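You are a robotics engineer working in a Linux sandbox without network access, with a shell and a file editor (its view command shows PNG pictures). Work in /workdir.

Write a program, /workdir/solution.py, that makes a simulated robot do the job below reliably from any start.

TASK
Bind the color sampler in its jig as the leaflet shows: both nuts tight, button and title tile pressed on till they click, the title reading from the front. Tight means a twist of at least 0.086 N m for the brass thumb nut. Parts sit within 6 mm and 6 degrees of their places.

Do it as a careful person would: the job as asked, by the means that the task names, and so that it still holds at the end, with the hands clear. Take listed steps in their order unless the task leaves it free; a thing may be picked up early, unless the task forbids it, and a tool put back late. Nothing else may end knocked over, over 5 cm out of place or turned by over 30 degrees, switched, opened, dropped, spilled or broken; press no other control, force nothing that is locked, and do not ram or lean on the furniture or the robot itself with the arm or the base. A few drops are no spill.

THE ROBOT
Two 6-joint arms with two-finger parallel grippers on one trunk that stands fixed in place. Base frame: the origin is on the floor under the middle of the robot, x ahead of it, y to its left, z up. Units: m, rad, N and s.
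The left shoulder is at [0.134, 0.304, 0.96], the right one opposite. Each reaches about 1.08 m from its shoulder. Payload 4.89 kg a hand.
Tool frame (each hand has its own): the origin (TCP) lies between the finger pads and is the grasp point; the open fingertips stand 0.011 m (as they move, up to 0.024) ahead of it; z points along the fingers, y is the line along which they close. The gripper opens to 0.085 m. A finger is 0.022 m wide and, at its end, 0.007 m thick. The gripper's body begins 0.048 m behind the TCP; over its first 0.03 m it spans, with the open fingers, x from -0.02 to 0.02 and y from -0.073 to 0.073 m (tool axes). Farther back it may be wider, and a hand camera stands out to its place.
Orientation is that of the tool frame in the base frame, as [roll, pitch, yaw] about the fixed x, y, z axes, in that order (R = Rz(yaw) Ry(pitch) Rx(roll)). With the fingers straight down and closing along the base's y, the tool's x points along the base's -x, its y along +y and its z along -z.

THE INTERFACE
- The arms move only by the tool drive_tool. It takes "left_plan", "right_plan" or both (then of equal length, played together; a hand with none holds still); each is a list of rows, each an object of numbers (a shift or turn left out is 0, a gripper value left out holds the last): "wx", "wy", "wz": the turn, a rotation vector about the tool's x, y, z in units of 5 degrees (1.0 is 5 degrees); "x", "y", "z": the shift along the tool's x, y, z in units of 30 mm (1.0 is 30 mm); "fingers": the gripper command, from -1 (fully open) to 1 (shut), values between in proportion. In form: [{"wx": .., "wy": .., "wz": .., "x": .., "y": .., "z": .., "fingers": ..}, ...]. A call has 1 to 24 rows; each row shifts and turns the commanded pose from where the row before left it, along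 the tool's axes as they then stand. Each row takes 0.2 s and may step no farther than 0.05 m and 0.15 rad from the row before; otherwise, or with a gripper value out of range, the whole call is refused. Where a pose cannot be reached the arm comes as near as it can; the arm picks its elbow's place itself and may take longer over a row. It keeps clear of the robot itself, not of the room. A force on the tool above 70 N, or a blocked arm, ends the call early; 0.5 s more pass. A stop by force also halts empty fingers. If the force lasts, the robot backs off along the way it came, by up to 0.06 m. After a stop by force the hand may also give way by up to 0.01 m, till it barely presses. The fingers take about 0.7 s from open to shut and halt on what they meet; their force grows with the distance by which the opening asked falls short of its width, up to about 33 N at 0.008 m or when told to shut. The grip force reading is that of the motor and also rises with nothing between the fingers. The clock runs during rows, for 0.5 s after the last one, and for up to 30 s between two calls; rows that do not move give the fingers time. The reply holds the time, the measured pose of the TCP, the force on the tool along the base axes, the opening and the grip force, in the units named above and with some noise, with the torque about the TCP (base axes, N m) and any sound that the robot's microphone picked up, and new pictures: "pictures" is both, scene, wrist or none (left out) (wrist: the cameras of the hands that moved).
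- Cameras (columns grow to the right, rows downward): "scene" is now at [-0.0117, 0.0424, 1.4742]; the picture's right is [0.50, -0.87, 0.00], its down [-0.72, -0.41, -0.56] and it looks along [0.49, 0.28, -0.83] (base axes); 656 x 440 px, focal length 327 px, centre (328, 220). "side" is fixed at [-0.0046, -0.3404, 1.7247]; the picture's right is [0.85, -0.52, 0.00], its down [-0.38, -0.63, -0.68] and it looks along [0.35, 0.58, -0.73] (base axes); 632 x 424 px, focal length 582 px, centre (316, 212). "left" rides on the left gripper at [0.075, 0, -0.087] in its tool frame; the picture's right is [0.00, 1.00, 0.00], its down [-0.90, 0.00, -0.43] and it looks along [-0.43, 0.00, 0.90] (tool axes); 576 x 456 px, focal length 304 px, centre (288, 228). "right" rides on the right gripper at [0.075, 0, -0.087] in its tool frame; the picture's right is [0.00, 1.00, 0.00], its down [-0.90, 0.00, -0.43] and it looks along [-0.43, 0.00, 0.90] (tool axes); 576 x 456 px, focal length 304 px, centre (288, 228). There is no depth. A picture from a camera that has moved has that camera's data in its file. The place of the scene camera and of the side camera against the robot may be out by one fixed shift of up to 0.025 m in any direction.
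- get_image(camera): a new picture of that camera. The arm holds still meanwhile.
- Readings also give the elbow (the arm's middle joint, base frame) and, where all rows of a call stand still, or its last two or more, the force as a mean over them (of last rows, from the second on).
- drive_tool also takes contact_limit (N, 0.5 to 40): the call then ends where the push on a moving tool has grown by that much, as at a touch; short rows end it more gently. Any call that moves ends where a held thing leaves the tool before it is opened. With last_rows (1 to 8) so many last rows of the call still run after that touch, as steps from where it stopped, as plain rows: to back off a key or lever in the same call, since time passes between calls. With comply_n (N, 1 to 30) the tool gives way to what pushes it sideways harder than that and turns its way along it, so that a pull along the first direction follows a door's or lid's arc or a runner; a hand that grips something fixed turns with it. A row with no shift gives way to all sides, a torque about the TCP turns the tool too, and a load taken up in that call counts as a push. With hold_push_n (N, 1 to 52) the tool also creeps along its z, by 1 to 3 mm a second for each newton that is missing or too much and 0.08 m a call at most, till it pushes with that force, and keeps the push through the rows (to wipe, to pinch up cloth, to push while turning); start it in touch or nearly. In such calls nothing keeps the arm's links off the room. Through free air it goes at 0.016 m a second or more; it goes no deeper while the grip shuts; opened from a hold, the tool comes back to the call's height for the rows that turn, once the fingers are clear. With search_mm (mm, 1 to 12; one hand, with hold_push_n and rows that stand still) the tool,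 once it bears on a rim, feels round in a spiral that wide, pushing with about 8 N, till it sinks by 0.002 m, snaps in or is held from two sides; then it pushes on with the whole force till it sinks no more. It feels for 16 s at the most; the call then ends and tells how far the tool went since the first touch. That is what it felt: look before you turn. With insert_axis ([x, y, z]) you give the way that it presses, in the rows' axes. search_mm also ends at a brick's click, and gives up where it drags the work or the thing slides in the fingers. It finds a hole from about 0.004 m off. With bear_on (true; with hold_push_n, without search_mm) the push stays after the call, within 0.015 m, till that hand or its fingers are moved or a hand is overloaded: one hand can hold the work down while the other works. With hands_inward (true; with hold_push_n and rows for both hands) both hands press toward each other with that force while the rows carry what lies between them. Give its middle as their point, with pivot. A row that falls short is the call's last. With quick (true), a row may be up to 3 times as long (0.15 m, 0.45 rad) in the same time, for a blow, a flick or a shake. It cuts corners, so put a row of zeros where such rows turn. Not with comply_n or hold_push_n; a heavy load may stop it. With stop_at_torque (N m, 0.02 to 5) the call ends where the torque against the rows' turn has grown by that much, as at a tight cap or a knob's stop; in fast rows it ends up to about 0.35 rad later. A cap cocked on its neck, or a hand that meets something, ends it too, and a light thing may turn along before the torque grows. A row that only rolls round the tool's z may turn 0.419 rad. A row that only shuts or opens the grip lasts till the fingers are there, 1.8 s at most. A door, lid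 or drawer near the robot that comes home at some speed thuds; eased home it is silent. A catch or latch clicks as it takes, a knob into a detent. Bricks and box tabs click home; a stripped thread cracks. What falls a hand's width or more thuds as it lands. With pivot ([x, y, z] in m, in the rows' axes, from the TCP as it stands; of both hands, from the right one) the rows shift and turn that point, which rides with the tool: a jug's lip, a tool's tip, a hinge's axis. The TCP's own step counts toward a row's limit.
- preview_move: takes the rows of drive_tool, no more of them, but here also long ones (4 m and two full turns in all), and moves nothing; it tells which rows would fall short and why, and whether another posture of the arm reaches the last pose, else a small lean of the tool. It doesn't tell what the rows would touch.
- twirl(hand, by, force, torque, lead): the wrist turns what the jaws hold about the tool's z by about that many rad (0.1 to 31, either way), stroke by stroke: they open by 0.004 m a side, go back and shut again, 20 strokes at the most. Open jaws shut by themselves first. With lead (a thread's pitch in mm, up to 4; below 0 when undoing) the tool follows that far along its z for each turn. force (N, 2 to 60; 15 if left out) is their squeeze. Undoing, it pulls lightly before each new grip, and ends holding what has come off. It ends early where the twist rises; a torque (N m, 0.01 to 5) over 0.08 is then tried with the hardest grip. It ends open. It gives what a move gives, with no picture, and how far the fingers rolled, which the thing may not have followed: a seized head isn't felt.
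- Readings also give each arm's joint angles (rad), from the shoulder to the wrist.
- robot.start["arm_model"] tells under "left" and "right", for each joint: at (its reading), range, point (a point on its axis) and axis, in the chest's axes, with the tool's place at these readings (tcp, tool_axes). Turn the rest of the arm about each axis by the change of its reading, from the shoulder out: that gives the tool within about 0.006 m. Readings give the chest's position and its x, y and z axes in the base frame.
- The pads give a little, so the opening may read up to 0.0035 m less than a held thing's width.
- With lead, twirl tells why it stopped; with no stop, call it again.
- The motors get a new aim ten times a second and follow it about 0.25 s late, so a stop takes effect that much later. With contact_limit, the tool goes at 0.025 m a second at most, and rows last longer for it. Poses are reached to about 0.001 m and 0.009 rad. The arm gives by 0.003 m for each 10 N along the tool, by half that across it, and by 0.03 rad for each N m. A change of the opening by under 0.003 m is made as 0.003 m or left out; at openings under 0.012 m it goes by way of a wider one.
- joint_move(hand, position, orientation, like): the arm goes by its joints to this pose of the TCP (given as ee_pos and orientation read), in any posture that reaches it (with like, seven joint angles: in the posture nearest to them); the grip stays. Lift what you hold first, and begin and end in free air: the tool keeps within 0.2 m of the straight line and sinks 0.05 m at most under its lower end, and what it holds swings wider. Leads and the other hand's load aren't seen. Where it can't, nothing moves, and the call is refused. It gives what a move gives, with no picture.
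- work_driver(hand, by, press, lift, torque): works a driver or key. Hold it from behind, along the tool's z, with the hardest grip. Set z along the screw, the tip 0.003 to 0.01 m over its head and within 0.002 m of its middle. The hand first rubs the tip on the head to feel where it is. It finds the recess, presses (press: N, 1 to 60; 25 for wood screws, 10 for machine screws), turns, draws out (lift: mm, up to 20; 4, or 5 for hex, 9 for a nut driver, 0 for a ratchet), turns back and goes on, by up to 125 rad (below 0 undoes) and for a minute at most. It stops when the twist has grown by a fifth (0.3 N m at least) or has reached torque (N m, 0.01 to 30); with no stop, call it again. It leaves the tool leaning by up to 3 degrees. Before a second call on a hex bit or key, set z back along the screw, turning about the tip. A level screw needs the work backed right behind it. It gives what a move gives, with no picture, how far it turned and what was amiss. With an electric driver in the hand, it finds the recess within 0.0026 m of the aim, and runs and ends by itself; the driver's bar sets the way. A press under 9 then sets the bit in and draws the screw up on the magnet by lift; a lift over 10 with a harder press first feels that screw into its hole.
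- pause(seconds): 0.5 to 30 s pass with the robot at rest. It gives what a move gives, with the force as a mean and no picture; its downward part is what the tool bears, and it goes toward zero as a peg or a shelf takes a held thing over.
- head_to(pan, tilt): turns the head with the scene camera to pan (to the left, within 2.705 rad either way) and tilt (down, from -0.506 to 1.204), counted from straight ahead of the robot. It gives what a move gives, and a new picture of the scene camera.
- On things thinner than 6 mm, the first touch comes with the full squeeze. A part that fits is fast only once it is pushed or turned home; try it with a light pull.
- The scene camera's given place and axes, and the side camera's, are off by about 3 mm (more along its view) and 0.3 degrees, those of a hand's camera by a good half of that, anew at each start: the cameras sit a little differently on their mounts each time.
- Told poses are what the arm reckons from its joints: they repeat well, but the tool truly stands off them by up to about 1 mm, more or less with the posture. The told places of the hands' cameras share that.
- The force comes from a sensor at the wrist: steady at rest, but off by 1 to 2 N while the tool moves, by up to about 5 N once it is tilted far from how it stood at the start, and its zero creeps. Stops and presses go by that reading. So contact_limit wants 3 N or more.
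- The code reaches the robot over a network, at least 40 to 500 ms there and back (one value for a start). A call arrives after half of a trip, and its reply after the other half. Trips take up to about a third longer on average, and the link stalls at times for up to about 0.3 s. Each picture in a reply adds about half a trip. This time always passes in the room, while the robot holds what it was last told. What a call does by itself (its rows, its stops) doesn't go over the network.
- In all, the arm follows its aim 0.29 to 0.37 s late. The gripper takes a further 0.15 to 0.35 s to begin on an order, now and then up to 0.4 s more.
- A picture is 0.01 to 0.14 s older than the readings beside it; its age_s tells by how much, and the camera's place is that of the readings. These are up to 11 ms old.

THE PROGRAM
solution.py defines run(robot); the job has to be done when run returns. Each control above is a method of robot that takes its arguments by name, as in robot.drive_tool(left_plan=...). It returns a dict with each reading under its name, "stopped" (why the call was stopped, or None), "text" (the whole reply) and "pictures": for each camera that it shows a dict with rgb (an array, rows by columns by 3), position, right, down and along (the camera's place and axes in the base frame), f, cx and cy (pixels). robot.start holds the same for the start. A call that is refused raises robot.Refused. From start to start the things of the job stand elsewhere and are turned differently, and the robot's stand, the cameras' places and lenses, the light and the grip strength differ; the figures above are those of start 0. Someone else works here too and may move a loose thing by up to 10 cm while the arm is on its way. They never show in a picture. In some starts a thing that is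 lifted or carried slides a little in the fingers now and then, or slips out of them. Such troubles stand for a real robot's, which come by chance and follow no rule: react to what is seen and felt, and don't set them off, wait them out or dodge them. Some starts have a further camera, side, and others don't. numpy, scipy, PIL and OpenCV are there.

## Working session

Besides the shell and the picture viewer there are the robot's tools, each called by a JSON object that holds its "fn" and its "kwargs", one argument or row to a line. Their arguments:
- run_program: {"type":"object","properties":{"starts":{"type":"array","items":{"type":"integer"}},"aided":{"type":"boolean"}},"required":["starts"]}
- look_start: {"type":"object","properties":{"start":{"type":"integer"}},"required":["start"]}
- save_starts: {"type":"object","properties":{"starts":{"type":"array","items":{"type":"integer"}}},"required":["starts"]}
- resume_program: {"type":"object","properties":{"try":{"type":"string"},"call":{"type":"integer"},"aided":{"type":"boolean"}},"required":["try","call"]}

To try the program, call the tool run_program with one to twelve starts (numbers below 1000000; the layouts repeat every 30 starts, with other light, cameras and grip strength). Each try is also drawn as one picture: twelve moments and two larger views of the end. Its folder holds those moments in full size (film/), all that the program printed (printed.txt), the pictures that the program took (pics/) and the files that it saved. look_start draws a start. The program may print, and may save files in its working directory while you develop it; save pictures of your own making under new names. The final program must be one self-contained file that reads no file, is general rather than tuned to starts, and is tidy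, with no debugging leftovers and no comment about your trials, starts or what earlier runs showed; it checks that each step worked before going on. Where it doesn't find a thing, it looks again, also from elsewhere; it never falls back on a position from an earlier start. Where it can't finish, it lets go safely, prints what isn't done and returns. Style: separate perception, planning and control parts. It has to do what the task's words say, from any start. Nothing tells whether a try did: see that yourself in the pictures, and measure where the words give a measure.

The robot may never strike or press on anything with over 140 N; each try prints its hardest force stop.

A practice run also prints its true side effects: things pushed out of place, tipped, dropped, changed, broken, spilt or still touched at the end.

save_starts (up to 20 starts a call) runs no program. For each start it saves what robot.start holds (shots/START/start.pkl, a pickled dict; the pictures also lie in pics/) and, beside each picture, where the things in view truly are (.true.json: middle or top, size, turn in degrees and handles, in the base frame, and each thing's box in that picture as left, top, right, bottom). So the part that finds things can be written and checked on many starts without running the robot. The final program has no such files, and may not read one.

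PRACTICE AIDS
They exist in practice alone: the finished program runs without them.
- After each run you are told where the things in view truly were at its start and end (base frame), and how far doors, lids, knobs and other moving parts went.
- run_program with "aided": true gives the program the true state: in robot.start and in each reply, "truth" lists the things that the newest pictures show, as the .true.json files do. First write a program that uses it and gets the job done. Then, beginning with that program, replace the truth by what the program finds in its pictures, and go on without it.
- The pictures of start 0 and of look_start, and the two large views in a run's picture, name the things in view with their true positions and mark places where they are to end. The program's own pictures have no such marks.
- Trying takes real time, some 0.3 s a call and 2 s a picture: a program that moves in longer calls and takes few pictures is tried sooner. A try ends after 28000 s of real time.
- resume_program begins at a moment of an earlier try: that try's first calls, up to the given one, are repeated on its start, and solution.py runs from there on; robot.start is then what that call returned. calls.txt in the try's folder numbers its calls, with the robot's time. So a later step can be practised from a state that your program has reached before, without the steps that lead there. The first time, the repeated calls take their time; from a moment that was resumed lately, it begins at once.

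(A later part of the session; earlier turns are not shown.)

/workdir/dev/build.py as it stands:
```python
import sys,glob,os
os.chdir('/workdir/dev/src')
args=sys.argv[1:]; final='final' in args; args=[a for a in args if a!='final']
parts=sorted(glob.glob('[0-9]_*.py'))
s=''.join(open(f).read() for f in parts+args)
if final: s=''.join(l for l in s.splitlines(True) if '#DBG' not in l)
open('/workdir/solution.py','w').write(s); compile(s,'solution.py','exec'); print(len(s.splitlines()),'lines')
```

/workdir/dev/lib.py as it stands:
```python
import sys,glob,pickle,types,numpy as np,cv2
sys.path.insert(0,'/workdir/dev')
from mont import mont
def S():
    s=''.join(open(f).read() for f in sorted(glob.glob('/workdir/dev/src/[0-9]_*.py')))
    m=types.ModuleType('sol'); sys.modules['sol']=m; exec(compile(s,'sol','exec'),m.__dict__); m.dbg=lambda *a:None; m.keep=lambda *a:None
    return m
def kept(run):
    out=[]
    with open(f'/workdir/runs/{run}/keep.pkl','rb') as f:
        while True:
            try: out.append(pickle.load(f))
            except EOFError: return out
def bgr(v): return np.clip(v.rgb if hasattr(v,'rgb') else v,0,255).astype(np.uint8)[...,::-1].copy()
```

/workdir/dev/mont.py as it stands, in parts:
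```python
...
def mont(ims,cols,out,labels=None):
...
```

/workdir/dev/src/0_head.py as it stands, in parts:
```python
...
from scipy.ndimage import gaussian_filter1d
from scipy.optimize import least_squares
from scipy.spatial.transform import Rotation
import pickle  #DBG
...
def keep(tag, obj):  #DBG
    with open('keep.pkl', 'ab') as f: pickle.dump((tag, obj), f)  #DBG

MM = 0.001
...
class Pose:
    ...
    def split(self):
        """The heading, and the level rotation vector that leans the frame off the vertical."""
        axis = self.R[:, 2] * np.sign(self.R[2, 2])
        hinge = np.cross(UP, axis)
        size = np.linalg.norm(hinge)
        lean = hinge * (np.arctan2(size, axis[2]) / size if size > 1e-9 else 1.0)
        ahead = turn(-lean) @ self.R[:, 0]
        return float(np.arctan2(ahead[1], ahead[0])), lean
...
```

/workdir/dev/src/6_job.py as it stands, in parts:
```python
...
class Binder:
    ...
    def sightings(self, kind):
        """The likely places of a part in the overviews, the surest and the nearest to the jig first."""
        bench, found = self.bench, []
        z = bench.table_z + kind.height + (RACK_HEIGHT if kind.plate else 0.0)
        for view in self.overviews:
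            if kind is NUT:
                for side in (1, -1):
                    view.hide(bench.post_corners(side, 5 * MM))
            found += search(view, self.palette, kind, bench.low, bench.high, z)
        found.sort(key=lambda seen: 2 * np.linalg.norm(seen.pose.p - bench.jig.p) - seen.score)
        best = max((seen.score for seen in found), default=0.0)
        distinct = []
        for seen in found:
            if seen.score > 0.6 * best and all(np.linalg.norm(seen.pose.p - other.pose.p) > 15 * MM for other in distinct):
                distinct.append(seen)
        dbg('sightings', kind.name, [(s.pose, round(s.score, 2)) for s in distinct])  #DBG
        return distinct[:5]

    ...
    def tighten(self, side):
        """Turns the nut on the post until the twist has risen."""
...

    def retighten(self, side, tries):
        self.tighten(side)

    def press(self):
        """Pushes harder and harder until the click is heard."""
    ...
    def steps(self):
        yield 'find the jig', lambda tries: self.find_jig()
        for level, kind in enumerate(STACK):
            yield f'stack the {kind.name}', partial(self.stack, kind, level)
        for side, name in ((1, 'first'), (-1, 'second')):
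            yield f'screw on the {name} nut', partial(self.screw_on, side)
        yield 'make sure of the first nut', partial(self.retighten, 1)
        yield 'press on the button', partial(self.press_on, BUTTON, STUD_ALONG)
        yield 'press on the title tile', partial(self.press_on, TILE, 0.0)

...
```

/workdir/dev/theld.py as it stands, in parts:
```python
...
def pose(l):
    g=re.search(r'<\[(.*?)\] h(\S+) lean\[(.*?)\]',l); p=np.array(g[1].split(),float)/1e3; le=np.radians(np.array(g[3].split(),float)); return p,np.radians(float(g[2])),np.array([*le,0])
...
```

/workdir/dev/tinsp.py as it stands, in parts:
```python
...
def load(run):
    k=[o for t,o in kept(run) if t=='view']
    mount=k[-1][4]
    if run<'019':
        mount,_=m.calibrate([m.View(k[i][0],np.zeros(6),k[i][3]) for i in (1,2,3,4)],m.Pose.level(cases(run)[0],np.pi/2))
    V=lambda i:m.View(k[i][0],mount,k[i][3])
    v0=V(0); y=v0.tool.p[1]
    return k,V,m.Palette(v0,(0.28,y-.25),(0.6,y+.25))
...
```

```bash
cd /workdir && python3 - <<'EOF'
def sub(f,a,b):
    p='dev/src/'+f; s=open(p).read(); assert s.count(a)==1,(f,a,s.count(a)); open(p,'w').write(s.replace(a,b))
sub('0_head.py','from scipy.optimize import least_squares\n','')
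sub('6_job.py','''            if seen.score > 0.6 * best and all(np.linalg.norm(seen.pose.p - other.pose.p) > 15 * MM for other in distinct):
''','''            apart = all(np.linalg.norm(seen.pose.p - other.pose.p) > 15 * MM for other in distinct)
            if apart and seen.score > 0.6 * best:
''')
sub('6_job.py','''    def retighten(self, side, tries):
        self.tighten(side)

''','')
sub('6_job.py',"partial(self.retighten, 1)","lambda tries: self.tighten(1)")
EOF
ls shots/3/pics; cat dev/mont.py; python3 - <<'EOF'
import sys; sys.path.insert(0,'/workdir/dev')
from lib import *
m=S()
import glob
ims=[];labs=[]
for f in sorted(glob.glob('/workdir/runs/020_*')+glob.glob('/workdir/runs/022_*'))[:16]:
    run=f.split('/')[-1]
    k=[]
    with open(f+'/keep.pkl','rb') as h:
        for i in range(7): k.append(pickle.load(h)[1])
    ims.append(bgr(k[6][0]['rgb'])[230:,:][::-1,::-1]); labs.append(run[-8:])
mont(ims,4,'/workdir/dev/o.png',labs)
EOF
```

```text
000_left.json
000_left.png
000_left.true.json
000_right.json
000_right.png
000_right.true.json
000_scene.json
000_scene.png
000_scene.true.json
000_side.json
000_side.png
000_side.true.json
import sys,cv2,numpy as np
def mont(ims,cols,out,labels=None):
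    h=max(i.shape[0] for i in ims);w=max(i.shape[1] for i in ims)
    rows=(len(ims)+cols-1)//cols
    M=np.zeros((rows*h,cols*w,3),np.uint8)
    for k,i in enumerate(ims):
        if i.ndim==2: i=cv2.cvtColor(i,cv2.COLOR_GRAY2BGR)
        r,c=divmod(k,cols);M[r*h:r*h+i.shape[0],c*w:c*w+i.shape[1]]=i
        if labels: cv2.putText(M,str(labels[k]),(c*w+4,r*h+16),0,0.55,(0,255,255),2)
    cv2.imwrite(out,M)
if __name__=='__main__':
    out=sys.argv[1];cols=int(sys.argv[2]);fs=sys.argv[3:]
    mont([cv2.imread(f) for f in fs],cols,out,['/'.join(f.split('/')[-3:]) for f in fs])
```

View /workdir/dev/o.png

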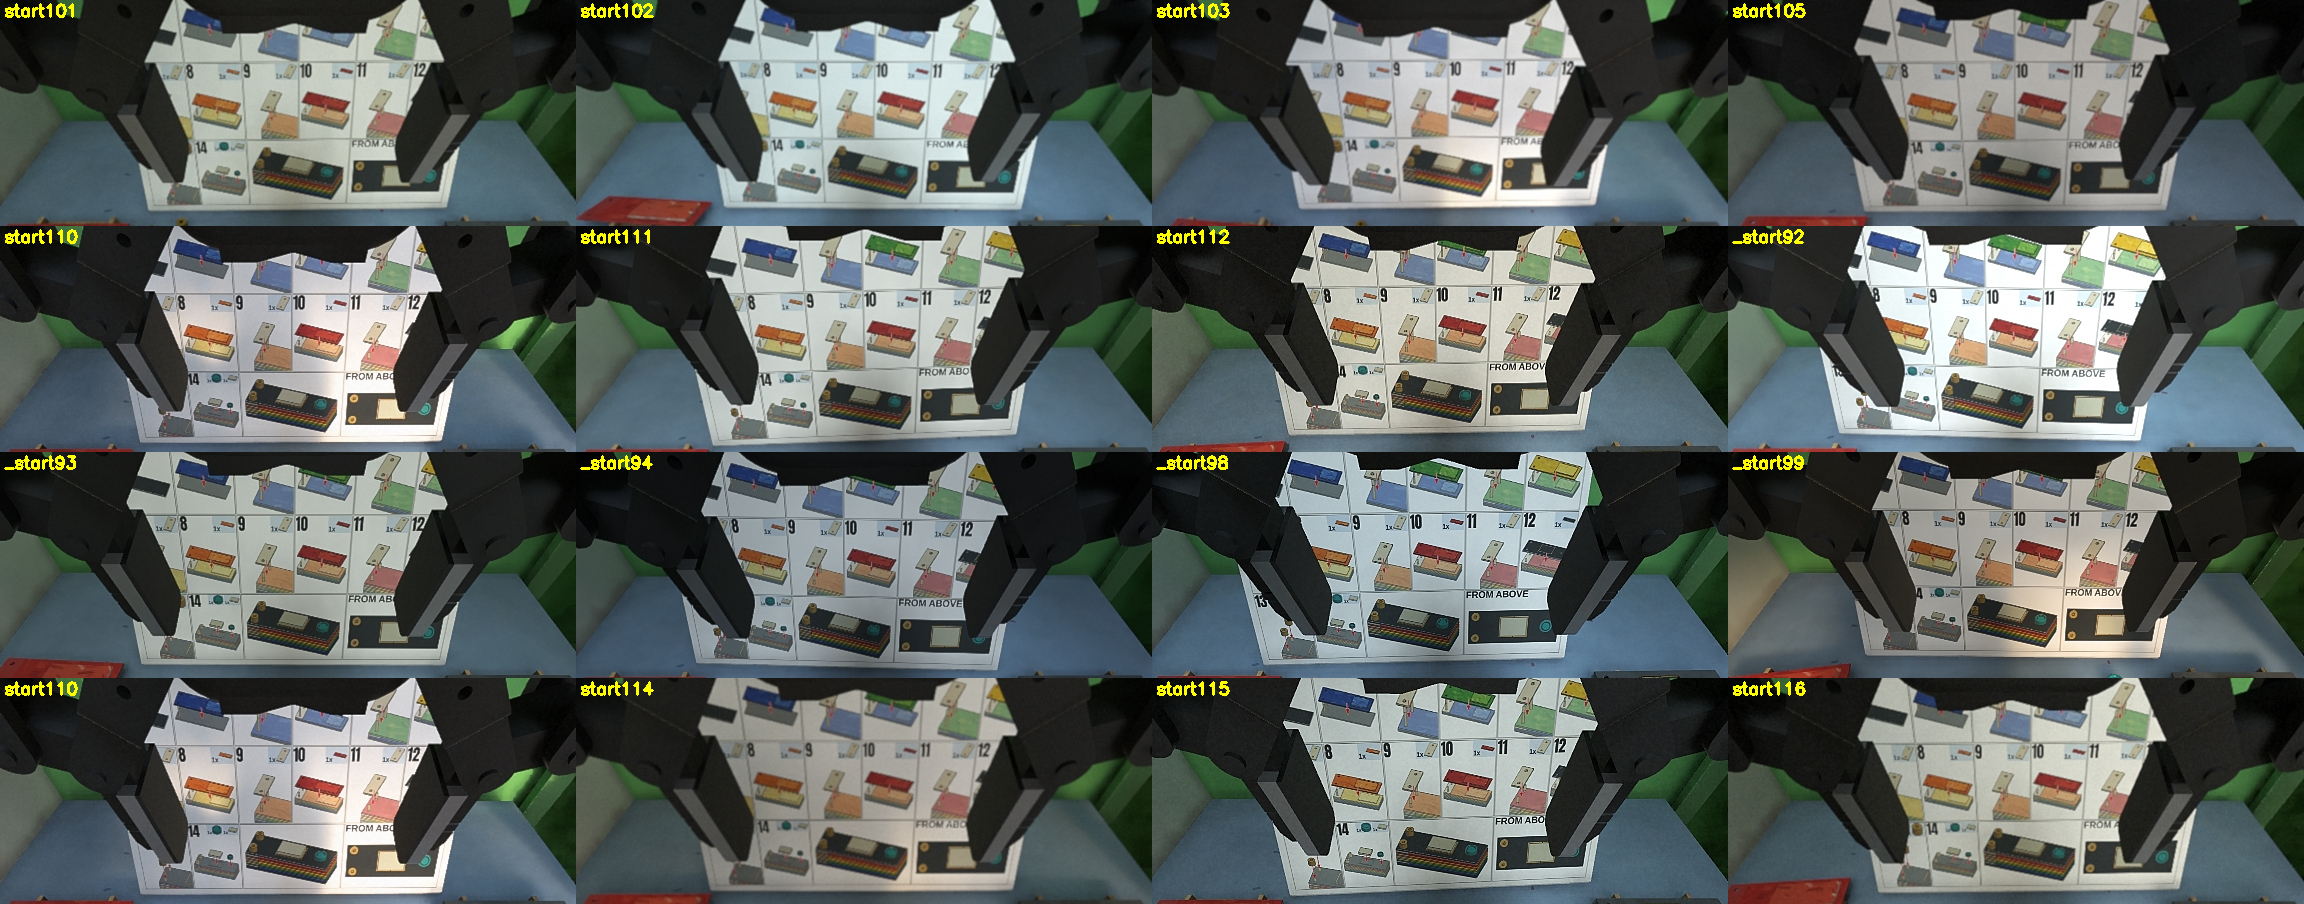

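```bash
cd /workdir && python3 dev/build.py; df -h /workdir | tail -1
```

```text
1444 lines
/dev/vda        252G  7.6G   74G  10% /
```

{"fn": "run_program", "kwargs": {
  "starts": [117,118,119,120,121,125,126,127,130,134,136,137],
  "aided": true
}}

```text
start 117: the program ran to its end; ended at 1659 s after 594 calls; force stops 0; side effects: none; picture: runs/023_start117/film.png
truly, at the start (base frame, m): blue painted leaf middle [0.447, 0.552, 0.757], turned -92.0 degrees; cream spacer strip middle [0.36, 0.375, 0.755], turned -90.0 degrees; green painted leaf middle [0.363, 0.0, 0.757], turned -93.0 degrees; cream spacer strip middle [0.364, 0.325, 0.755], turned -87.0 degrees; yellow painted leaf middle [0.363, 0.542, 0.757], turned -93.0 degrees; cream spacer strip middle [0.357, 0.262, 0.755], turned -86.0 degrees; orange painted leaf middle [0.453, -0.04, 0.757], turned -93.0 degrees; cream spacer strip middle [0.36, 0.21, 0.755], turned -90.0 degrees; red painted leaf middle [0.64, 0.557, 0.743], turned -105.0 degrees; cream spacer strip middle [0.36, 0.155, 0.755], turned -90.0 degrees; black front cover middle [0.545, -0.02, 0.758], turned -90.0 degrees; brass thumb nut middle [0.421, 0.416, 0.745], turned -179.0 degrees; brass thumb nut middle [0.563, 0.385, 0.745], turned -53.0 degrees; title tile middle [0.446, 0.127, 0.744], turned -71.0 degrees; teal button middle [0.517, 0.113, 0.745], turned -56.0 degrees; black sample album middle [0.527, -0.303, 1.083], turned -90.0 degrees
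truly, at the end (base frame, m): blue painted leaf middle [0.49, 0.265, 0.756], turned -91.0 degrees; cream spacer strip middle [0.49, 0.333, 0.769], turned -90.0 degrees; green painted leaf middle [0.49, 0.265, 0.762], turned -90.0 degrees; cream spacer strip middle [0.49, 0.333, 0.757], turned -90.0 degrees; yellow painted leaf middle [0.49, 0.264, 0.768], turned -90.0 degrees; cream spacer strip middle [0.49, 0.333, 0.775], turned -90.0 degrees; orange painted leaf middle [0.49, 0.265, 0.774], turned -90.0 degrees; cream spacer strip middle [0.491, 0.332, 0.763], turned -90.0 degrees; red painted leaf middle [0.49, 0.265, 0.78], turned -90.0 degrees; cream spacer strip middle [0.49, 0.333, 0.781], turned -90.0 degrees; black front cover middle [0.489, 0.265, 0.787], turned -90.0 degrees; brass thumb nut middle [0.471, 0.333, 0.792], turned 146.0 degrees; brass thumb nut middle [0.509, 0.333, 0.792], turned -127.0 degrees; title tile middle [0.489, 0.265, 0.791], turned -90.0 degrees; teal button middle [0.489, 0.207, 0.792], turned -56.0 degrees; black sample album middle [0.527, -0.303, 1.083], turned -90.0 degrees
Trying to stack the yellow leaf: the yellow leaf slipped out of the fingers.
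Trying to stack the front cover: the front cover slipped out of the fingers.
The sampler is bound.

start 118: the program ran to its end; ended at 1504 s after 526 calls; force stops 0; side effects: none; picture: runs/023_start118/film.png
truly, at the start (base frame, m): blue painted leaf middle [0.468, 0.605, 0.757], turned -93.0 degrees; cream spacer strip middle [0.356, 0.439, 0.755], turned -84.0 degrees; green painted leaf middle [0.349, 0.026, 0.757], turned -87.0 degrees; cream spacer strip middle [0.363, 0.376, 0.755], turned -95.0 degrees; yellow painted leaf middle [0.337, 0.599, 0.757], turned -97.0 degrees; cream spacer strip middle [0.354, 0.305, 0.755], turned -91.0 degrees; orange painted leaf middle [0.442, 0.029, 0.757], turned -97.0 degrees; cream spacer strip middle [0.354, 0.258, 0.755], turned -94.0 degrees; red painted leaf middle [0.593, 0.623, 0.755], turned -83.0 degrees; cream spacer strip middle [0.355, 0.194, 0.755], turned -84.0 degrees; black front cover middle [0.545, 0.03, 0.758], turned -90.0 degrees; brass thumb nut middle [0.439, 0.493, 0.745], turned -118.0 degrees; brass thumb nut middle [0.577, 0.397, 0.745], turned 63.0 degrees; title tile middle [0.452, 0.173, 0.744], turned 32.0 degrees; teal button middle [0.541, 0.176, 0.745], turned -111.0 degrees; green sample album middle [0.539, -0.329, 1.122], turned -90.0 degrees
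truly, at the end (base frame, m): blue painted leaf middle [0.49, 0.314, 0.756], turned -90.0 degrees; cream spacer strip middle [0.49, 0.383, 0.775], turned -90.0 degrees; green painted leaf middle [0.49, 0.315, 0.762], turned -90.0 degrees; cream spacer strip middle [0.49, 0.382, 0.757], turned -90.0 degrees; yellow painted leaf middle [0.49, 0.314, 0.768], turned -90.0 degrees; cream spacer strip middle [0.49, 0.383, 0.769], turned -90.0 degrees; orange painted leaf middle [0.49, 0.315, 0.774], turned -90.0 degrees; cream spacer strip middle [0.49, 0.383, 0.763], turned -90.0 degrees; red painted leaf middle [0.49, 0.314, 0.78], turned -90.0 degrees; cream spacer strip middle [0.49, 0.382, 0.781], turned -90.0 degrees; black front cover middle [0.49, 0.314, 0.787], turned -90.0 degrees; brass thumb nut middle [0.471, 0.383, 0.792], turned -141.0 degrees; brass thumb nut middle [0.509, 0.383, 0.792], turned -53.0 degrees; title tile middle [0.49, 0.315, 0.791], turned -90.0 degrees; teal button middle [0.49, 0.257, 0.792], turned -111.0 degrees; green sample album middle [0.539, -0.329, 1.122], turned -90.0 degrees
Trying to stack the red leaf: the red leaf could not be laid flat.
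The sampler is bound.

start 119: the program ran to its end; ended at 1324 s after 505 calls; force stops 0; side effects: none; picture: runs/023_start119/film.png
truly, at the start (base frame, m): blue painted leaf middle [0.447, 0.583, 0.757], turned -89.0 degrees; cream spacer strip middle [0.36, 0.425, 0.755], turned -90.0 degrees; green painted leaf middle [0.338, 0.039, 0.757], turned -85.0 degrees; cream spacer strip middle [0.356, 0.365, 0.755], turned -88.0 degrees; yellow painted leaf middle [0.346, 0.619, 0.757], turned -105.0 degrees; cream spacer strip middle [0.368, 0.322, 0.755], turned -90.0 degrees; orange painted leaf middle [0.439, 0.02, 0.757], turned -99.0 degrees; cream spacer strip middle [0.362, 0.267, 0.755], turned -89.0 degrees; red painted leaf middle [0.543, 0.608, 0.757], turned -87.0 degrees; cream spacer strip middle [0.36, 0.205, 0.755], turned -90.0 degrees; black front cover middle [0.545, 0.03, 0.758], turned -90.0 degrees; brass thumb nut middle [0.556, 0.403, 0.745], turned 61.0 degrees; brass thumb nut middle [0.539, 0.497, 0.745], turned -99.0 degrees; title tile middle [0.457, 0.153, 0.744], turned -93.0 degrees; teal button middle [0.517, 0.18, 0.745], turned -62.0 degrees; black sample album middle [0.535, -0.373, 1.088], turned -90.0 degrees
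truly, at the end (base frame, m): blue painted leaf middle [0.49, 0.314, 0.756], turned -90.0 degrees; cream spacer strip middle [0.49, 0.382, 0.775], turned -89.0 degrees; green painted leaf middle [0.49, 0.314, 0.762], turned -90.0 degrees; cream spacer strip middle [0.49, 0.382, 0.769], turned -90.0 degrees; yellow painted leaf middle [0.49, 0.314, 0.768], turned -90.0 degrees; cream spacer strip middle [0.49, 0.382, 0.757], turned -90.0 degrees; orange painted leaf middle [0.49, 0.314, 0.774], turned -90.0 degrees; cream spacer strip middle [0.49, 0.382, 0.763], turned -90.0 degrees; red painted leaf middle [0.49, 0.314, 0.78], turned -90.0 degrees; cream spacer strip middle [0.49, 0.382, 0.781], turned -90.0 degrees; black front cover middle [0.49, 0.315, 0.787], turned -90.0 degrees; brass thumb nut middle [0.471, 0.383, 0.792], turned -69.0 degrees; brass thumb nut middle [0.509, 0.383, 0.792], turned -135.0 degrees; title tile middle [0.49, 0.315, 0.791], turned -90.0 degrees; teal button middle [0.49, 0.257, 0.792], turned -62.0 degrees; black sample album middle [0.535, -0.373, 1.088], turned -90.0 degrees
The sampler is bound.

start 120: the program ran to its end; ended at 1367 s after 504 calls; force stops 0; side effects: none; picture: runs/023_start120/film.png
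truly, at the start (base frame, m): blue painted leaf middle [0.458, 0.635, 0.757], turned -84.0 degrees; cream spacer strip middle [0.36, 0.475, 0.755], turned -90.0 degrees; green painted leaf middle [0.367, 0.099, 0.757], turned -98.0 degrees; cream spacer strip middle [0.365, 0.428, 0.755], turned -96.0 degrees; yellow painted leaf middle [0.342, 0.669, 0.757], turned -95.0 degrees; cream spacer strip middle [0.359, 0.38, 0.755], turned -101.0 degrees; orange painted leaf middle [0.46, 0.072, 0.757], turned -89.0 degrees; cream spacer strip middle [0.355, 0.328, 0.755], turned -90.0 degrees; red painted leaf middle [0.546, 0.636, 0.757], turned -87.0 degrees; cream spacer strip middle [0.36, 0.244, 0.755], turned -95.0 degrees; black front cover middle [0.545, 0.08, 0.758], turned -90.0 degrees; brass thumb nut middle [0.551, 0.414, 0.745], turned -12.0 degrees; brass thumb nut middle [0.468, 0.484, 0.745], turned -88.0 degrees; title tile middle [0.444, 0.224, 0.744], turned -106.0 degrees; teal button middle [0.563, 0.269, 0.745], turned -103.0 degrees; black sample album middle [0.535, -0.323, 1.088], turned -90.0 degrees
truly, at the end (base frame, m): blue painted leaf middle [0.49, 0.365, 0.756], turned -91.0 degrees; cream spacer strip middle [0.49, 0.433, 0.775], turned -90.0 degrees; green painted leaf middle [0.49, 0.365, 0.762], turned -90.0 degrees; cream spacer strip middle [0.491, 0.433, 0.763], turned -90.0 degrees; yellow painted leaf middle [0.49, 0.365, 0.768], turned -90.0 degrees; cream spacer strip middle [0.49, 0.433, 0.769], turned -90.0 degrees; orange painted leaf middle [0.49, 0.365, 0.774], turned -90.0 degrees; cream spacer strip middle [0.491, 0.433, 0.757], turned -90.0 degrees; red painted leaf middle [0.49, 0.365, 0.78], turned -90.0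 degrees; cream spacer strip middle [0.49, 0.432, 0.781], turned -89.0 degrees; black front cover middle [0.49, 0.364, 0.787], turned -90.0 degrees; brass thumb nut middle [0.509, 0.433, 0.792], turned -141.0 degrees; brass thumb nut middle [0.471, 0.433, 0.792], turned -131.0 degrees; title tile middle [0.49, 0.364, 0.791], turned -90.0 degrees; teal button middle [0.49, 0.306, 0.792], turned -163.0 degrees; black sample album middle [0.535, -0.323, 1.088], turned -90.0 degrees
The sampler is bound.

start 121: the program ran to its end; ended at 1259 s after 504 calls; force stops 0; side effects: none; picture: runs/023_start121/film.png
truly, at the start (base frame, m): blue painted leaf middle [0.458, 0.6, 0.757], turned -93.0 degrees; cream spacer strip middle [0.361, 0.438, 0.755], turned -86.0 degrees; green painted leaf middle [0.351, 0.039, 0.757], turned -94.0 degrees; cream spacer strip middle [0.361, 0.36, 0.755], turned -91.0 degrees; yellow painted leaf middle [0.356, 0.593, 0.757], turned -94.0 degrees; cream spacer strip middle [0.359, 0.316, 0.755], turned -88.0 degrees; orange painted leaf middle [0.451, 0.033, 0.757], turned -96.0 degrees; cream spacer strip middle [0.358, 0.26, 0.755], turned -94.0 degrees; red painted leaf middle [0.545, 0.6, 0.757], turned -90.0 degrees; cream spacer strip middle [0.357, 0.194, 0.755], turned -89.0 degrees; black front cover middle [0.545, 0.03, 0.758], turned -90.0 degrees; brass thumb nut middle [0.505, 0.433, 0.745], turned -86.0 degrees; brass thumb nut middle [0.422, 0.415, 0.745], turned -63.0 degrees; title tile middle [0.43, 0.156, 0.744], turned -84.0 degrees; teal button middle [0.424, 0.229, 0.745], turned -123.0 degrees; green sample album middle [0.539, -0.329, 1.122], turned -90.0 degrees
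truly, at the end (base frame, m): blue painted leaf middle [0.49, 0.315, 0.756], turned -91.0 degrees; cream spacer strip middle [0.49, 0.382, 0.781], turned -90.0 degrees; green painted leaf middle [0.49, 0.314, 0.762], turned -90.0 degrees; cream spacer strip middle [0.49, 0.383, 0.757], turned -91.0 degrees; yellow painted leaf middle [0.49, 0.314, 0.768], turned -90.0 degrees; cream spacer strip middle [0.49, 0.383, 0.769], turned -90.0 degrees; orange painted leaf middle [0.49, 0.314, 0.774], turned -90.0 degrees; cream spacer strip middle [0.49, 0.383, 0.763], turned -91.0 degrees; red painted leaf middle [0.491, 0.315, 0.78], turned -90.0 degrees; cream spacer strip middle [0.49, 0.382, 0.775], turned -90.0 degrees; black front cover middle [0.49, 0.315, 0.787], turned -90.0 degrees; brass thumb nut middle [0.509, 0.383, 0.792], turned -107.0 degrees; brass thumb nut middle [0.471, 0.383, 0.792], turned -170.0 degrees; title tile middle [0.49, 0.315, 0.791], turned -90.0 degrees; teal button middle [0.49, 0.257, 0.792], turned 148.0 degrees; green sample album middle [0.539, -0.329, 1.122], turned -90.0 degrees
The sampler is bound.

start 125: the program ran to its end; ended at 1251 s after 505 calls; force stops 0; side effects: none; picture: runs/023_start125/film.png
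truly, at the start (base frame, m): blue painted leaf middle [0.429, 0.615, 0.757], turned -88.0 degrees; cream spacer strip middle [0.36, 0.425, 0.755], turned -90.0 degrees; green painted leaf middle [0.346, 0.029, 0.757], turned -91.0 degrees; cream spacer strip middle [0.356, 0.368, 0.755], turned -93.0 degrees; yellow painted leaf middle [0.322, 0.577, 0.756], turned -88.0 degrees; cream spacer strip middle [0.356, 0.312, 0.755], turned -93.0 degrees; orange painted leaf middle [0.438, 0.011, 0.757], turned -97.0 degrees; cream spacer strip middle [0.36, 0.257, 0.755], turned -100.0 degrees; red painted leaf middle [0.545, 0.6, 0.757], turned -90.0 degrees; cream spacer strip middle [0.357, 0.197, 0.755], turned -86.0 degrees; black front cover middle [0.545, 0.03, 0.758], turned -90.0 degrees; brass thumb nut middle [0.41, 0.472, 0.745], turned -108.0 degrees; brass thumb nut middle [0.482, 0.46, 0.745], turned -121.0 degrees; title tile middle [0.43, 0.14, 0.744], turned -55.0 degrees; teal button middle [0.563, 0.277, 0.745], turned -100.0 degrees; black sample album middle [0.527, -0.253, 1.083], turned -90.0 degrees
truly, at the end (base frame, m): blue painted leaf middle [0.491, 0.315, 0.756], turned -90.0 degrees; cream spacer strip middle [0.49, 0.383, 0.775], turned -90.0 degrees; green painted leaf middle [0.49, 0.315, 0.762], turned -90.0 degrees; cream spacer strip middle [0.49, 0.383, 0.769], turned -89.0 degrees; yellow painted leaf middle [0.491, 0.315, 0.768], turned -90.0 degrees; cream spacer strip middle [0.49, 0.383, 0.757], turned -90.0 degrees; orange painted leaf middle [0.49, 0.315, 0.774], turned -90.0 degrees; cream spacer strip middle [0.491, 0.383, 0.763], turned -89.0 degrees; red painted leaf middle [0.491, 0.315, 0.78], turned -90.0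 degrees; cream spacer strip middle [0.49, 0.383, 0.781], turned -90.0 degrees; black front cover middle [0.49, 0.315, 0.787], turned -90.0 degrees; brass thumb nut middle [0.509, 0.383, 0.792], turned -147.0 degrees; brass thumb nut middle [0.471, 0.383, 0.792], turned -165.0 degrees; title tile middle [0.49, 0.315, 0.791], turned -90.0 degrees; teal button middle [0.491, 0.257, 0.792], turned -174.0 degrees; black sample album middle [0.527, -0.253, 1.083], turned -90.0 degrees
The sampler is bound.

start 126: the program ran to its end; ended at 1263 s after 500 calls; force stops 0; side effects: none; picture: runs/023_start126/film.png
truly, at the start (base frame, m): blue painted leaf middle [0.465, 0.586, 0.757], turned -88.0 degrees; cream spacer strip middle [0.36, 0.425, 0.755], turned -90.0 degrees; green painted leaf middle [0.323, 0.043, 0.757], turned -91.0 degrees; cream spacer strip middle [0.356, 0.364, 0.755], turned -96.0 degrees; yellow painted leaf middle [0.362, 0.606, 0.757], turned -86.0 degrees; cream spacer strip middle [0.36, 0.315, 0.755], turned -90.0 degrees; orange painted leaf middle [0.45, 0.019, 0.757], turned -87.0 degrees; cream spacer strip middle [0.359, 0.247, 0.755], turned -86.0 degrees; red painted leaf middle [0.545, 0.6, 0.757], turned -90.0 degrees; cream spacer strip middle [0.363, 0.205, 0.755], turned -90.0 degrees; black front cover middle [0.545, 0.03, 0.758], turned -90.0 degrees; brass thumb nut middle [0.564, 0.366, 0.745], turned -57.0 degrees; brass thumb nut middle [0.491, 0.455, 0.745], turned -115.0 degrees; title tile middle [0.451, 0.156, 0.744], turned 133.0 degrees; teal button middle [0.522, 0.187, 0.745], turned -72.0 degrees; black sample album middle [0.535, -0.373, 1.088], turned -90.0 degrees
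truly, at the end (base frame, m): blue painted leaf middle [0.491, 0.315, 0.756], turned -90.0 degrees; cream spacer strip middle [0.49, 0.382, 0.775], turned -89.0 degrees; green painted leaf middle [0.49, 0.315, 0.762], turned -90.0 degrees; cream spacer strip middle [0.49, 0.383, 0.757], turned -90.0 degrees; yellow painted leaf middle [0.491, 0.314, 0.768], turned -90.0 degrees; cream spacer strip middle [0.491, 0.383, 0.763], turned -89.0 degrees; orange painted leaf middle [0.491, 0.315, 0.774], turned -90.0 degrees; cream spacer strip middle [0.491, 0.383, 0.769], turned -90.0 degrees; red painted leaf middle [0.491, 0.315, 0.78], turned -90.0 degrees; cream spacer strip middle [0.49, 0.383, 0.781], turned -89.0 degrees; black front cover middle [0.49, 0.315, 0.787], turned -90.0 degrees; brass thumb nut middle [0.509, 0.383, 0.792], turned -150.0 degrees; brass thumb nut middle [0.471, 0.383, 0.792], turned -135.0 degrees; title tile middle [0.49, 0.315, 0.791], turned -90.0 degrees; teal button middle [0.49, 0.257, 0.792], turned -72.0 degrees; black sample album middle [0.535, -0.373, 1.088], turned -90.0 degrees
The sampler is bound.

start 127: the program ran to its end; ended at 1312 s after 512 calls; force stops 0; side effects: none; picture: runs/023_start127/film.png
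truly, at the start (base frame, m): blue painted leaf middle [0.483, 0.608, 0.757], turned -84.0 degrees; cream spacer strip middle [0.36, 0.425, 0.755], turned -90.0 degrees; green painted leaf middle [0.362, 0.015, 0.757], turned -78.0 degrees; cream spacer strip middle [0.36, 0.37, 0.755], turned -90.0 degrees; yellow painted leaf middle [0.341, 0.584, 0.757], turned -94.0 degrees; cream spacer strip middle [0.354, 0.323, 0.755], turned -87.0 degrees; orange painted leaf middle [0.465, 0.018, 0.757], turned -87.0 degrees; cream spacer strip middle [0.355, 0.257, 0.755], turned -89.0 degrees; red painted leaf middle [0.625, 0.589, 0.743], turned -96.0 degrees; cream spacer strip middle [0.36, 0.205, 0.755], turned -90.0 degrees; black front cover middle [0.545, 0.03, 0.758], turned -90.0 degrees; brass thumb nut middle [0.422, 0.484, 0.745], turned -17.0 degrees; brass thumb nut middle [0.548, 0.373, 0.745], turned -116.0 degrees; title tile middle [0.456, 0.163, 0.744], turned 1.0 degrees; teal button middle [0.529, 0.186, 0.745], turned -113.0 degrees; black sample album middle [0.535, -0.373, 1.088], turned -90.0 degrees
truly, at the end (base frame, m): blue painted leaf middle [0.49, 0.314, 0.756], turned -90.0 degrees; cream spacer strip middle [0.49, 0.382, 0.769], turned -90.0 degrees; green painted leaf middle [0.49, 0.315, 0.762], turned -90.0 degrees; cream spacer strip middle [0.491, 0.382, 0.763], turned -90.0 degrees; yellow painted leaf middle [0.49, 0.315, 0.768], turned -90.0 degrees; cream spacer strip middle [0.49, 0.382, 0.781], turned -90.0 degrees; orange painted leaf middle [0.491, 0.314, 0.774], turned -90.0 degrees; cream spacer strip middle [0.49, 0.382, 0.757], turned -90.0 degrees; red painted leaf middle [0.491, 0.315, 0.78], turned -90.0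 degrees; cream spacer strip middle [0.49, 0.382, 0.775], turned -90.0 degrees; black front cover middle [0.49, 0.315, 0.787], turned -90.0 degrees; brass thumb nut middle [0.509, 0.383, 0.792], turned -56.0 degrees; brass thumb nut middle [0.471, 0.383, 0.792], turned 112.0 degrees; title tile middle [0.49, 0.315, 0.791], turned -90.0 degrees; teal button middle [0.49, 0.257, 0.792], turned -113.0 degrees; black sample album middle [0.535, -0.373, 1.088], turned -90.0 degrees
The sampler is bound.

start 130: the program ran to its end; ended at 1392 s after 521 calls; force stops 0; side effects: none; picture: runs/023_start130/film.png
truly, at the start (base frame, m): blue painted leaf middle [0.477, 0.602, 0.757], turned -83.0 degrees; cream spacer strip middle [0.359, 0.434, 0.755], turned -93.0 degrees; green painted leaf middle [0.332, 0.012, 0.757], turned -84.0 degrees; cream spacer strip middle [0.358, 0.367, 0.755], turned -89.0 degrees; yellow painted leaf middle [0.352, 0.603, 0.757], turned -85.0 degrees; cream spacer strip middle [0.362, 0.326, 0.755], turned -87.0 degrees; orange painted leaf middle [0.434, 0.013, 0.757], turned -91.0 degrees; cream spacer strip middle [0.367, 0.251, 0.755], turned -92.0 degrees; red painted leaf middle [0.602, 0.63, 0.754], turned -72.0 degrees; cream spacer strip middle [0.36, 0.205, 0.755], turned -90.0 degrees; black front cover middle [0.545, 0.03, 0.758], turned -90.0 degrees; brass thumb nut middle [0.389, 0.474, 0.745], turned -109.0 degrees; brass thumb nut middle [0.419, 0.433, 0.745], turned -85.0 degrees; title tile middle [0.407, 0.144, 0.744], turned -60.0 degrees; teal button middle [0.473, 0.145, 0.745], turned -84.0 degrees; black sample album middle [0.535, -0.373, 1.088], turned -90.0 degrees
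truly, at the end (base frame, m): blue painted leaf middle [0.49, 0.315, 0.756], turned -90.0 degrees; cream spacer strip middle [0.49, 0.382, 0.781], turned -90.0 degrees; green painted leaf middle [0.49, 0.314, 0.762], turned -90.0 degrees; cream spacer strip middle [0.491, 0.382, 0.763], turned -90.0 degrees; yellow painted leaf middle [0.49, 0.314, 0.768], turned -90.0 degrees; cream spacer strip middle [0.49, 0.382, 0.769], turned -90.0 degrees; orange painted leaf middle [0.49, 0.314, 0.774], turned -90.0 degrees; cream spacer strip middle [0.491, 0.383, 0.757], turned -90.0 degrees; red painted leaf middle [0.491, 0.314, 0.78], turned -90.0 degrees; cream spacer strip middle [0.49, 0.382, 0.775], turned -90.0 degrees; black front cover middle [0.49, 0.314, 0.787], turned -90.0 degrees; brass thumb nut middle [0.509, 0.383, 0.792], turned -147.0 degrees; brass thumb nut middle [0.471, 0.383, 0.792], turned -138.0 degrees; title tile middle [0.49, 0.314, 0.791], turned -90.0 degrees; teal button middle [0.49, 0.256, 0.792], turned -83.0 degrees; black sample album middle [0.535, -0.373, 1.088], turned -90.0 degrees
The sampler is bound.

start 134: the program ran to its end; ended at 1361 s after 541 calls; force stops 0; side effects: none; picture: runs/023_start134/film.png
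truly, at the start (base frame, m): blue painted leaf middle [0.46, 0.603, 0.757], turned -85.0 degrees; cream spacer strip middle [0.356, 0.427, 0.755], turned -85.0 degrees; green painted leaf middle [0.358, 0.035, 0.757], turned -85.0 degrees; cream spacer strip middle [0.362, 0.377, 0.755], turned -90.0 degrees; yellow painted leaf middle [0.363, 0.606, 0.757], turned -88.0 degrees; cream spacer strip middle [0.356, 0.313, 0.755], turned -86.0 degrees; orange painted leaf middle [0.449, 0.019, 0.757], turned -88.0 degrees; cream spacer strip middle [0.356, 0.257, 0.755], turned -88.0 degrees; red painted leaf middle [0.587, 0.623, 0.757], turned -81.0 degrees; cream spacer strip middle [0.364, 0.197, 0.755], turned -96.0 degrees; black front cover middle [0.545, 0.03, 0.758], turned -90.0 degrees; brass thumb nut middle [0.454, 0.457, 0.745], turned 20.0 degrees; brass thumb nut middle [0.56, 0.333, 0.745], turned -97.0 degrees; title tile middle [0.431, 0.156, 0.744], turned -103.0 degrees; teal button middle [0.575, 0.176, 0.745], turned -93.0 degrees; green sample album middle [0.539, -0.329, 1.122], turned -90.0 degrees
truly, at the end (base frame, m): blue painted leaf middle [0.49, 0.314, 0.756], turned -90.0 degrees; cream spacer strip middle [0.491, 0.382, 0.775], turned -89.0 degrees; green painted leaf middle [0.49, 0.315, 0.762], turned -90.0 degrees; cream spacer strip middle [0.491, 0.382, 0.757], turned -90.0 degrees; yellow painted leaf middle [0.49, 0.315, 0.768], turned -90.0 degrees; cream spacer strip middle [0.49, 0.383, 0.769], turned -90.0 degrees; orange painted leaf middle [0.491, 0.314, 0.774], turned -89.0 degrees; cream spacer strip middle [0.491, 0.383, 0.763], turned -90.0 degrees; red painted leaf middle [0.491, 0.314, 0.78], turned -89.0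 degrees; cream spacer strip middle [0.491, 0.382, 0.781], turned -89.0 degrees; black front cover middle [0.491, 0.314, 0.787], turned -89.0 degrees; brass thumb nut middle [0.471, 0.383, 0.792], turned -2.0 degrees; brass thumb nut middle [0.509, 0.383, 0.792], turned 164.0 degrees; title tile middle [0.491, 0.314, 0.791], turned -89.0 degrees; teal button middle [0.492, 0.256, 0.792], turned -167.0 degrees; green sample album middle [0.539, -0.329, 1.122], turned -90.0 degrees
Trying to stack the orange leaf: the orange leaf slipped out of the fingers.
The sampler is bound.

start 136: the program ran to its end; ended at 1523 s after 509 calls; force stops 0; side effects: none; picture: runs/023_start136/film.png
truly, at the start (base frame, m): blue painted leaf middle [0.462, 0.602, 0.757], turned -87.0 degrees; cream spacer strip middle [0.364, 0.431, 0.755], turned -93.0 degrees; green painted leaf middle [0.347, 0.033, 0.757], turned -105.0 degrees; cream spacer strip middle [0.355, 0.388, 0.755], turned -89.0 degrees; yellow painted leaf middle [0.352, 0.586, 0.757], turned -94.0 degrees; cream spacer strip middle [0.357, 0.316, 0.755], turned -93.0 degrees; orange painted leaf middle [0.459, 0.038, 0.757], turned -93.0 degrees; cream spacer strip middle [0.36, 0.249, 0.755], turned -95.0 degrees; red painted leaf middle [0.643, 0.615, 0.743], turned -97.0 degrees; cream spacer strip middle [0.36, 0.205, 0.755], turned -90.0 degrees; black front cover middle [0.545, 0.03, 0.758], turned -90.0 degrees; brass thumb nut middle [0.531, 0.51, 0.745], turned 121.0 degrees; brass thumb nut middle [0.576, 0.506, 0.745], turned -73.0 degrees; title tile middle [0.437, 0.152, 0.744], turned -69.0 degrees; teal button middle [0.577, 0.145, 0.745], turned -14.0 degrees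; black sample album middle [0.535, -0.373, 1.088], turned -90.0 degrees
truly, at the end (base frame, m): blue painted leaf middle [0.49, 0.315, 0.756], turned -90.0 degrees; cream spacer strip middle [0.49, 0.383, 0.769], turned -90.0 degrees; green painted leaf middle [0.49, 0.315, 0.762], turned -90.0 degrees; cream spacer strip middle [0.491, 0.383, 0.763], turned -90.0 degrees; yellow painted leaf middle [0.49, 0.315, 0.768], turned -90.0 degrees; cream spacer strip middle [0.49, 0.382, 0.775], turned -90.0 degrees; orange painted leaf middle [0.491, 0.314, 0.774], turned -90.0 degrees; cream spacer strip middle [0.49, 0.383, 0.757], turned -90.0 degrees; red painted leaf middle [0.49, 0.314, 0.78], turned -90.0 degrees; cream spacer strip middle [0.49, 0.382, 0.781], turned -89.0 degrees; black front cover middle [0.491, 0.314, 0.787], turned -90.0 degrees; brass thumb nut middle [0.471, 0.383, 0.792], turned 77.0 degrees; brass thumb nut middle [0.509, 0.383, 0.792], turned 169.0 degrees; title tile middle [0.491, 0.314, 0.791], turned -89.0 degrees; teal button middle [0.491, 0.256, 0.792], turned -106.0 degrees; black sample album middle [0.535, -0.373, 1.088], turned -90.0 degrees
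The sampler is bound.

start 137: the program ran to its end; ended at 1378 s after 522 calls; force stops 0; side effects: none; picture: runs/023_start137/film.png
truly, at the start (base frame, m): blue painted leaf middle [0.463, 0.553, 0.757], turned -90.0 degrees; cream spacer strip middle [0.355, 0.376, 0.755], turned -94.0 degrees; green painted leaf middle [0.323, 0.0, 0.756], turned -90.0 degrees; cream spacer strip middle [0.361, 0.314, 0.755], turned -101.0 degrees; yellow painted leaf middle [0.337, 0.563, 0.757], turned -79.0 degrees; cream spacer strip middle [0.36, 0.265, 0.755], turned -90.0 degrees; orange painted leaf middle [0.444, -0.031, 0.757], turned -103.0 degrees; cream spacer strip middle [0.356, 0.203, 0.755], turned -90.0 degrees; red painted leaf middle [0.559, 0.56, 0.757], turned -89.0 degrees; cream spacer strip middle [0.36, 0.155, 0.755], turned -90.0 degrees; black front cover middle [0.545, -0.02, 0.758], turned -90.0 degrees; brass thumb nut middle [0.411, 0.445, 0.745], turned -146.0 degrees; brass thumb nut middle [0.565, 0.372, 0.745], turned -86.0 degrees; title tile middle [0.441, 0.123, 0.744], turned -90.0 degrees; teal button middle [0.547, 0.102, 0.745], turned -101.0 degrees; black sample album middle [0.527, -0.303, 1.083], turned -90.0 degrees
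truly, at the end (base frame, m): blue painted leaf middle [0.49, 0.265, 0.756], turned -91.0 degrees; cream spacer strip middle [0.49, 0.333, 0.781], turned -90.0 degrees; green painted leaf middle [0.49, 0.265, 0.762], turned -90.0 degrees; cream spacer strip middle [0.49, 0.333, 0.763], turned -90.0 degrees; yellow painted leaf middle [0.491, 0.265, 0.768], turned -90.0 degrees; cream spacer strip middle [0.49, 0.333, 0.757], turned -91.0 degrees; orange painted leaf middle [0.49, 0.265, 0.774], turned -90.0 degrees; cream spacer strip middle [0.491, 0.333, 0.769], turned -90.0 degrees; red painted leaf middle [0.491, 0.265, 0.78], turned -90.0 degrees; cream spacer strip middle [0.491, 0.333, 0.775], turned -90.0 degrees; black front cover middle [0.491, 0.265, 0.787], turned -90.0 degrees; brass thumb nut middle [0.471, 0.333, 0.792], turned 175.0 degrees; brass thumb nut middle [0.509, 0.333, 0.792], turned 119.0 degrees; title tile middle [0.491, 0.265, 0.791], turned -90.0 degrees; teal button middle [0.491, 0.207, 0.792], turned -100.0 degrees; black sample album middle [0.527, -0.303, 1.083], turned -90.0 degrees
The sampler is bound.
```

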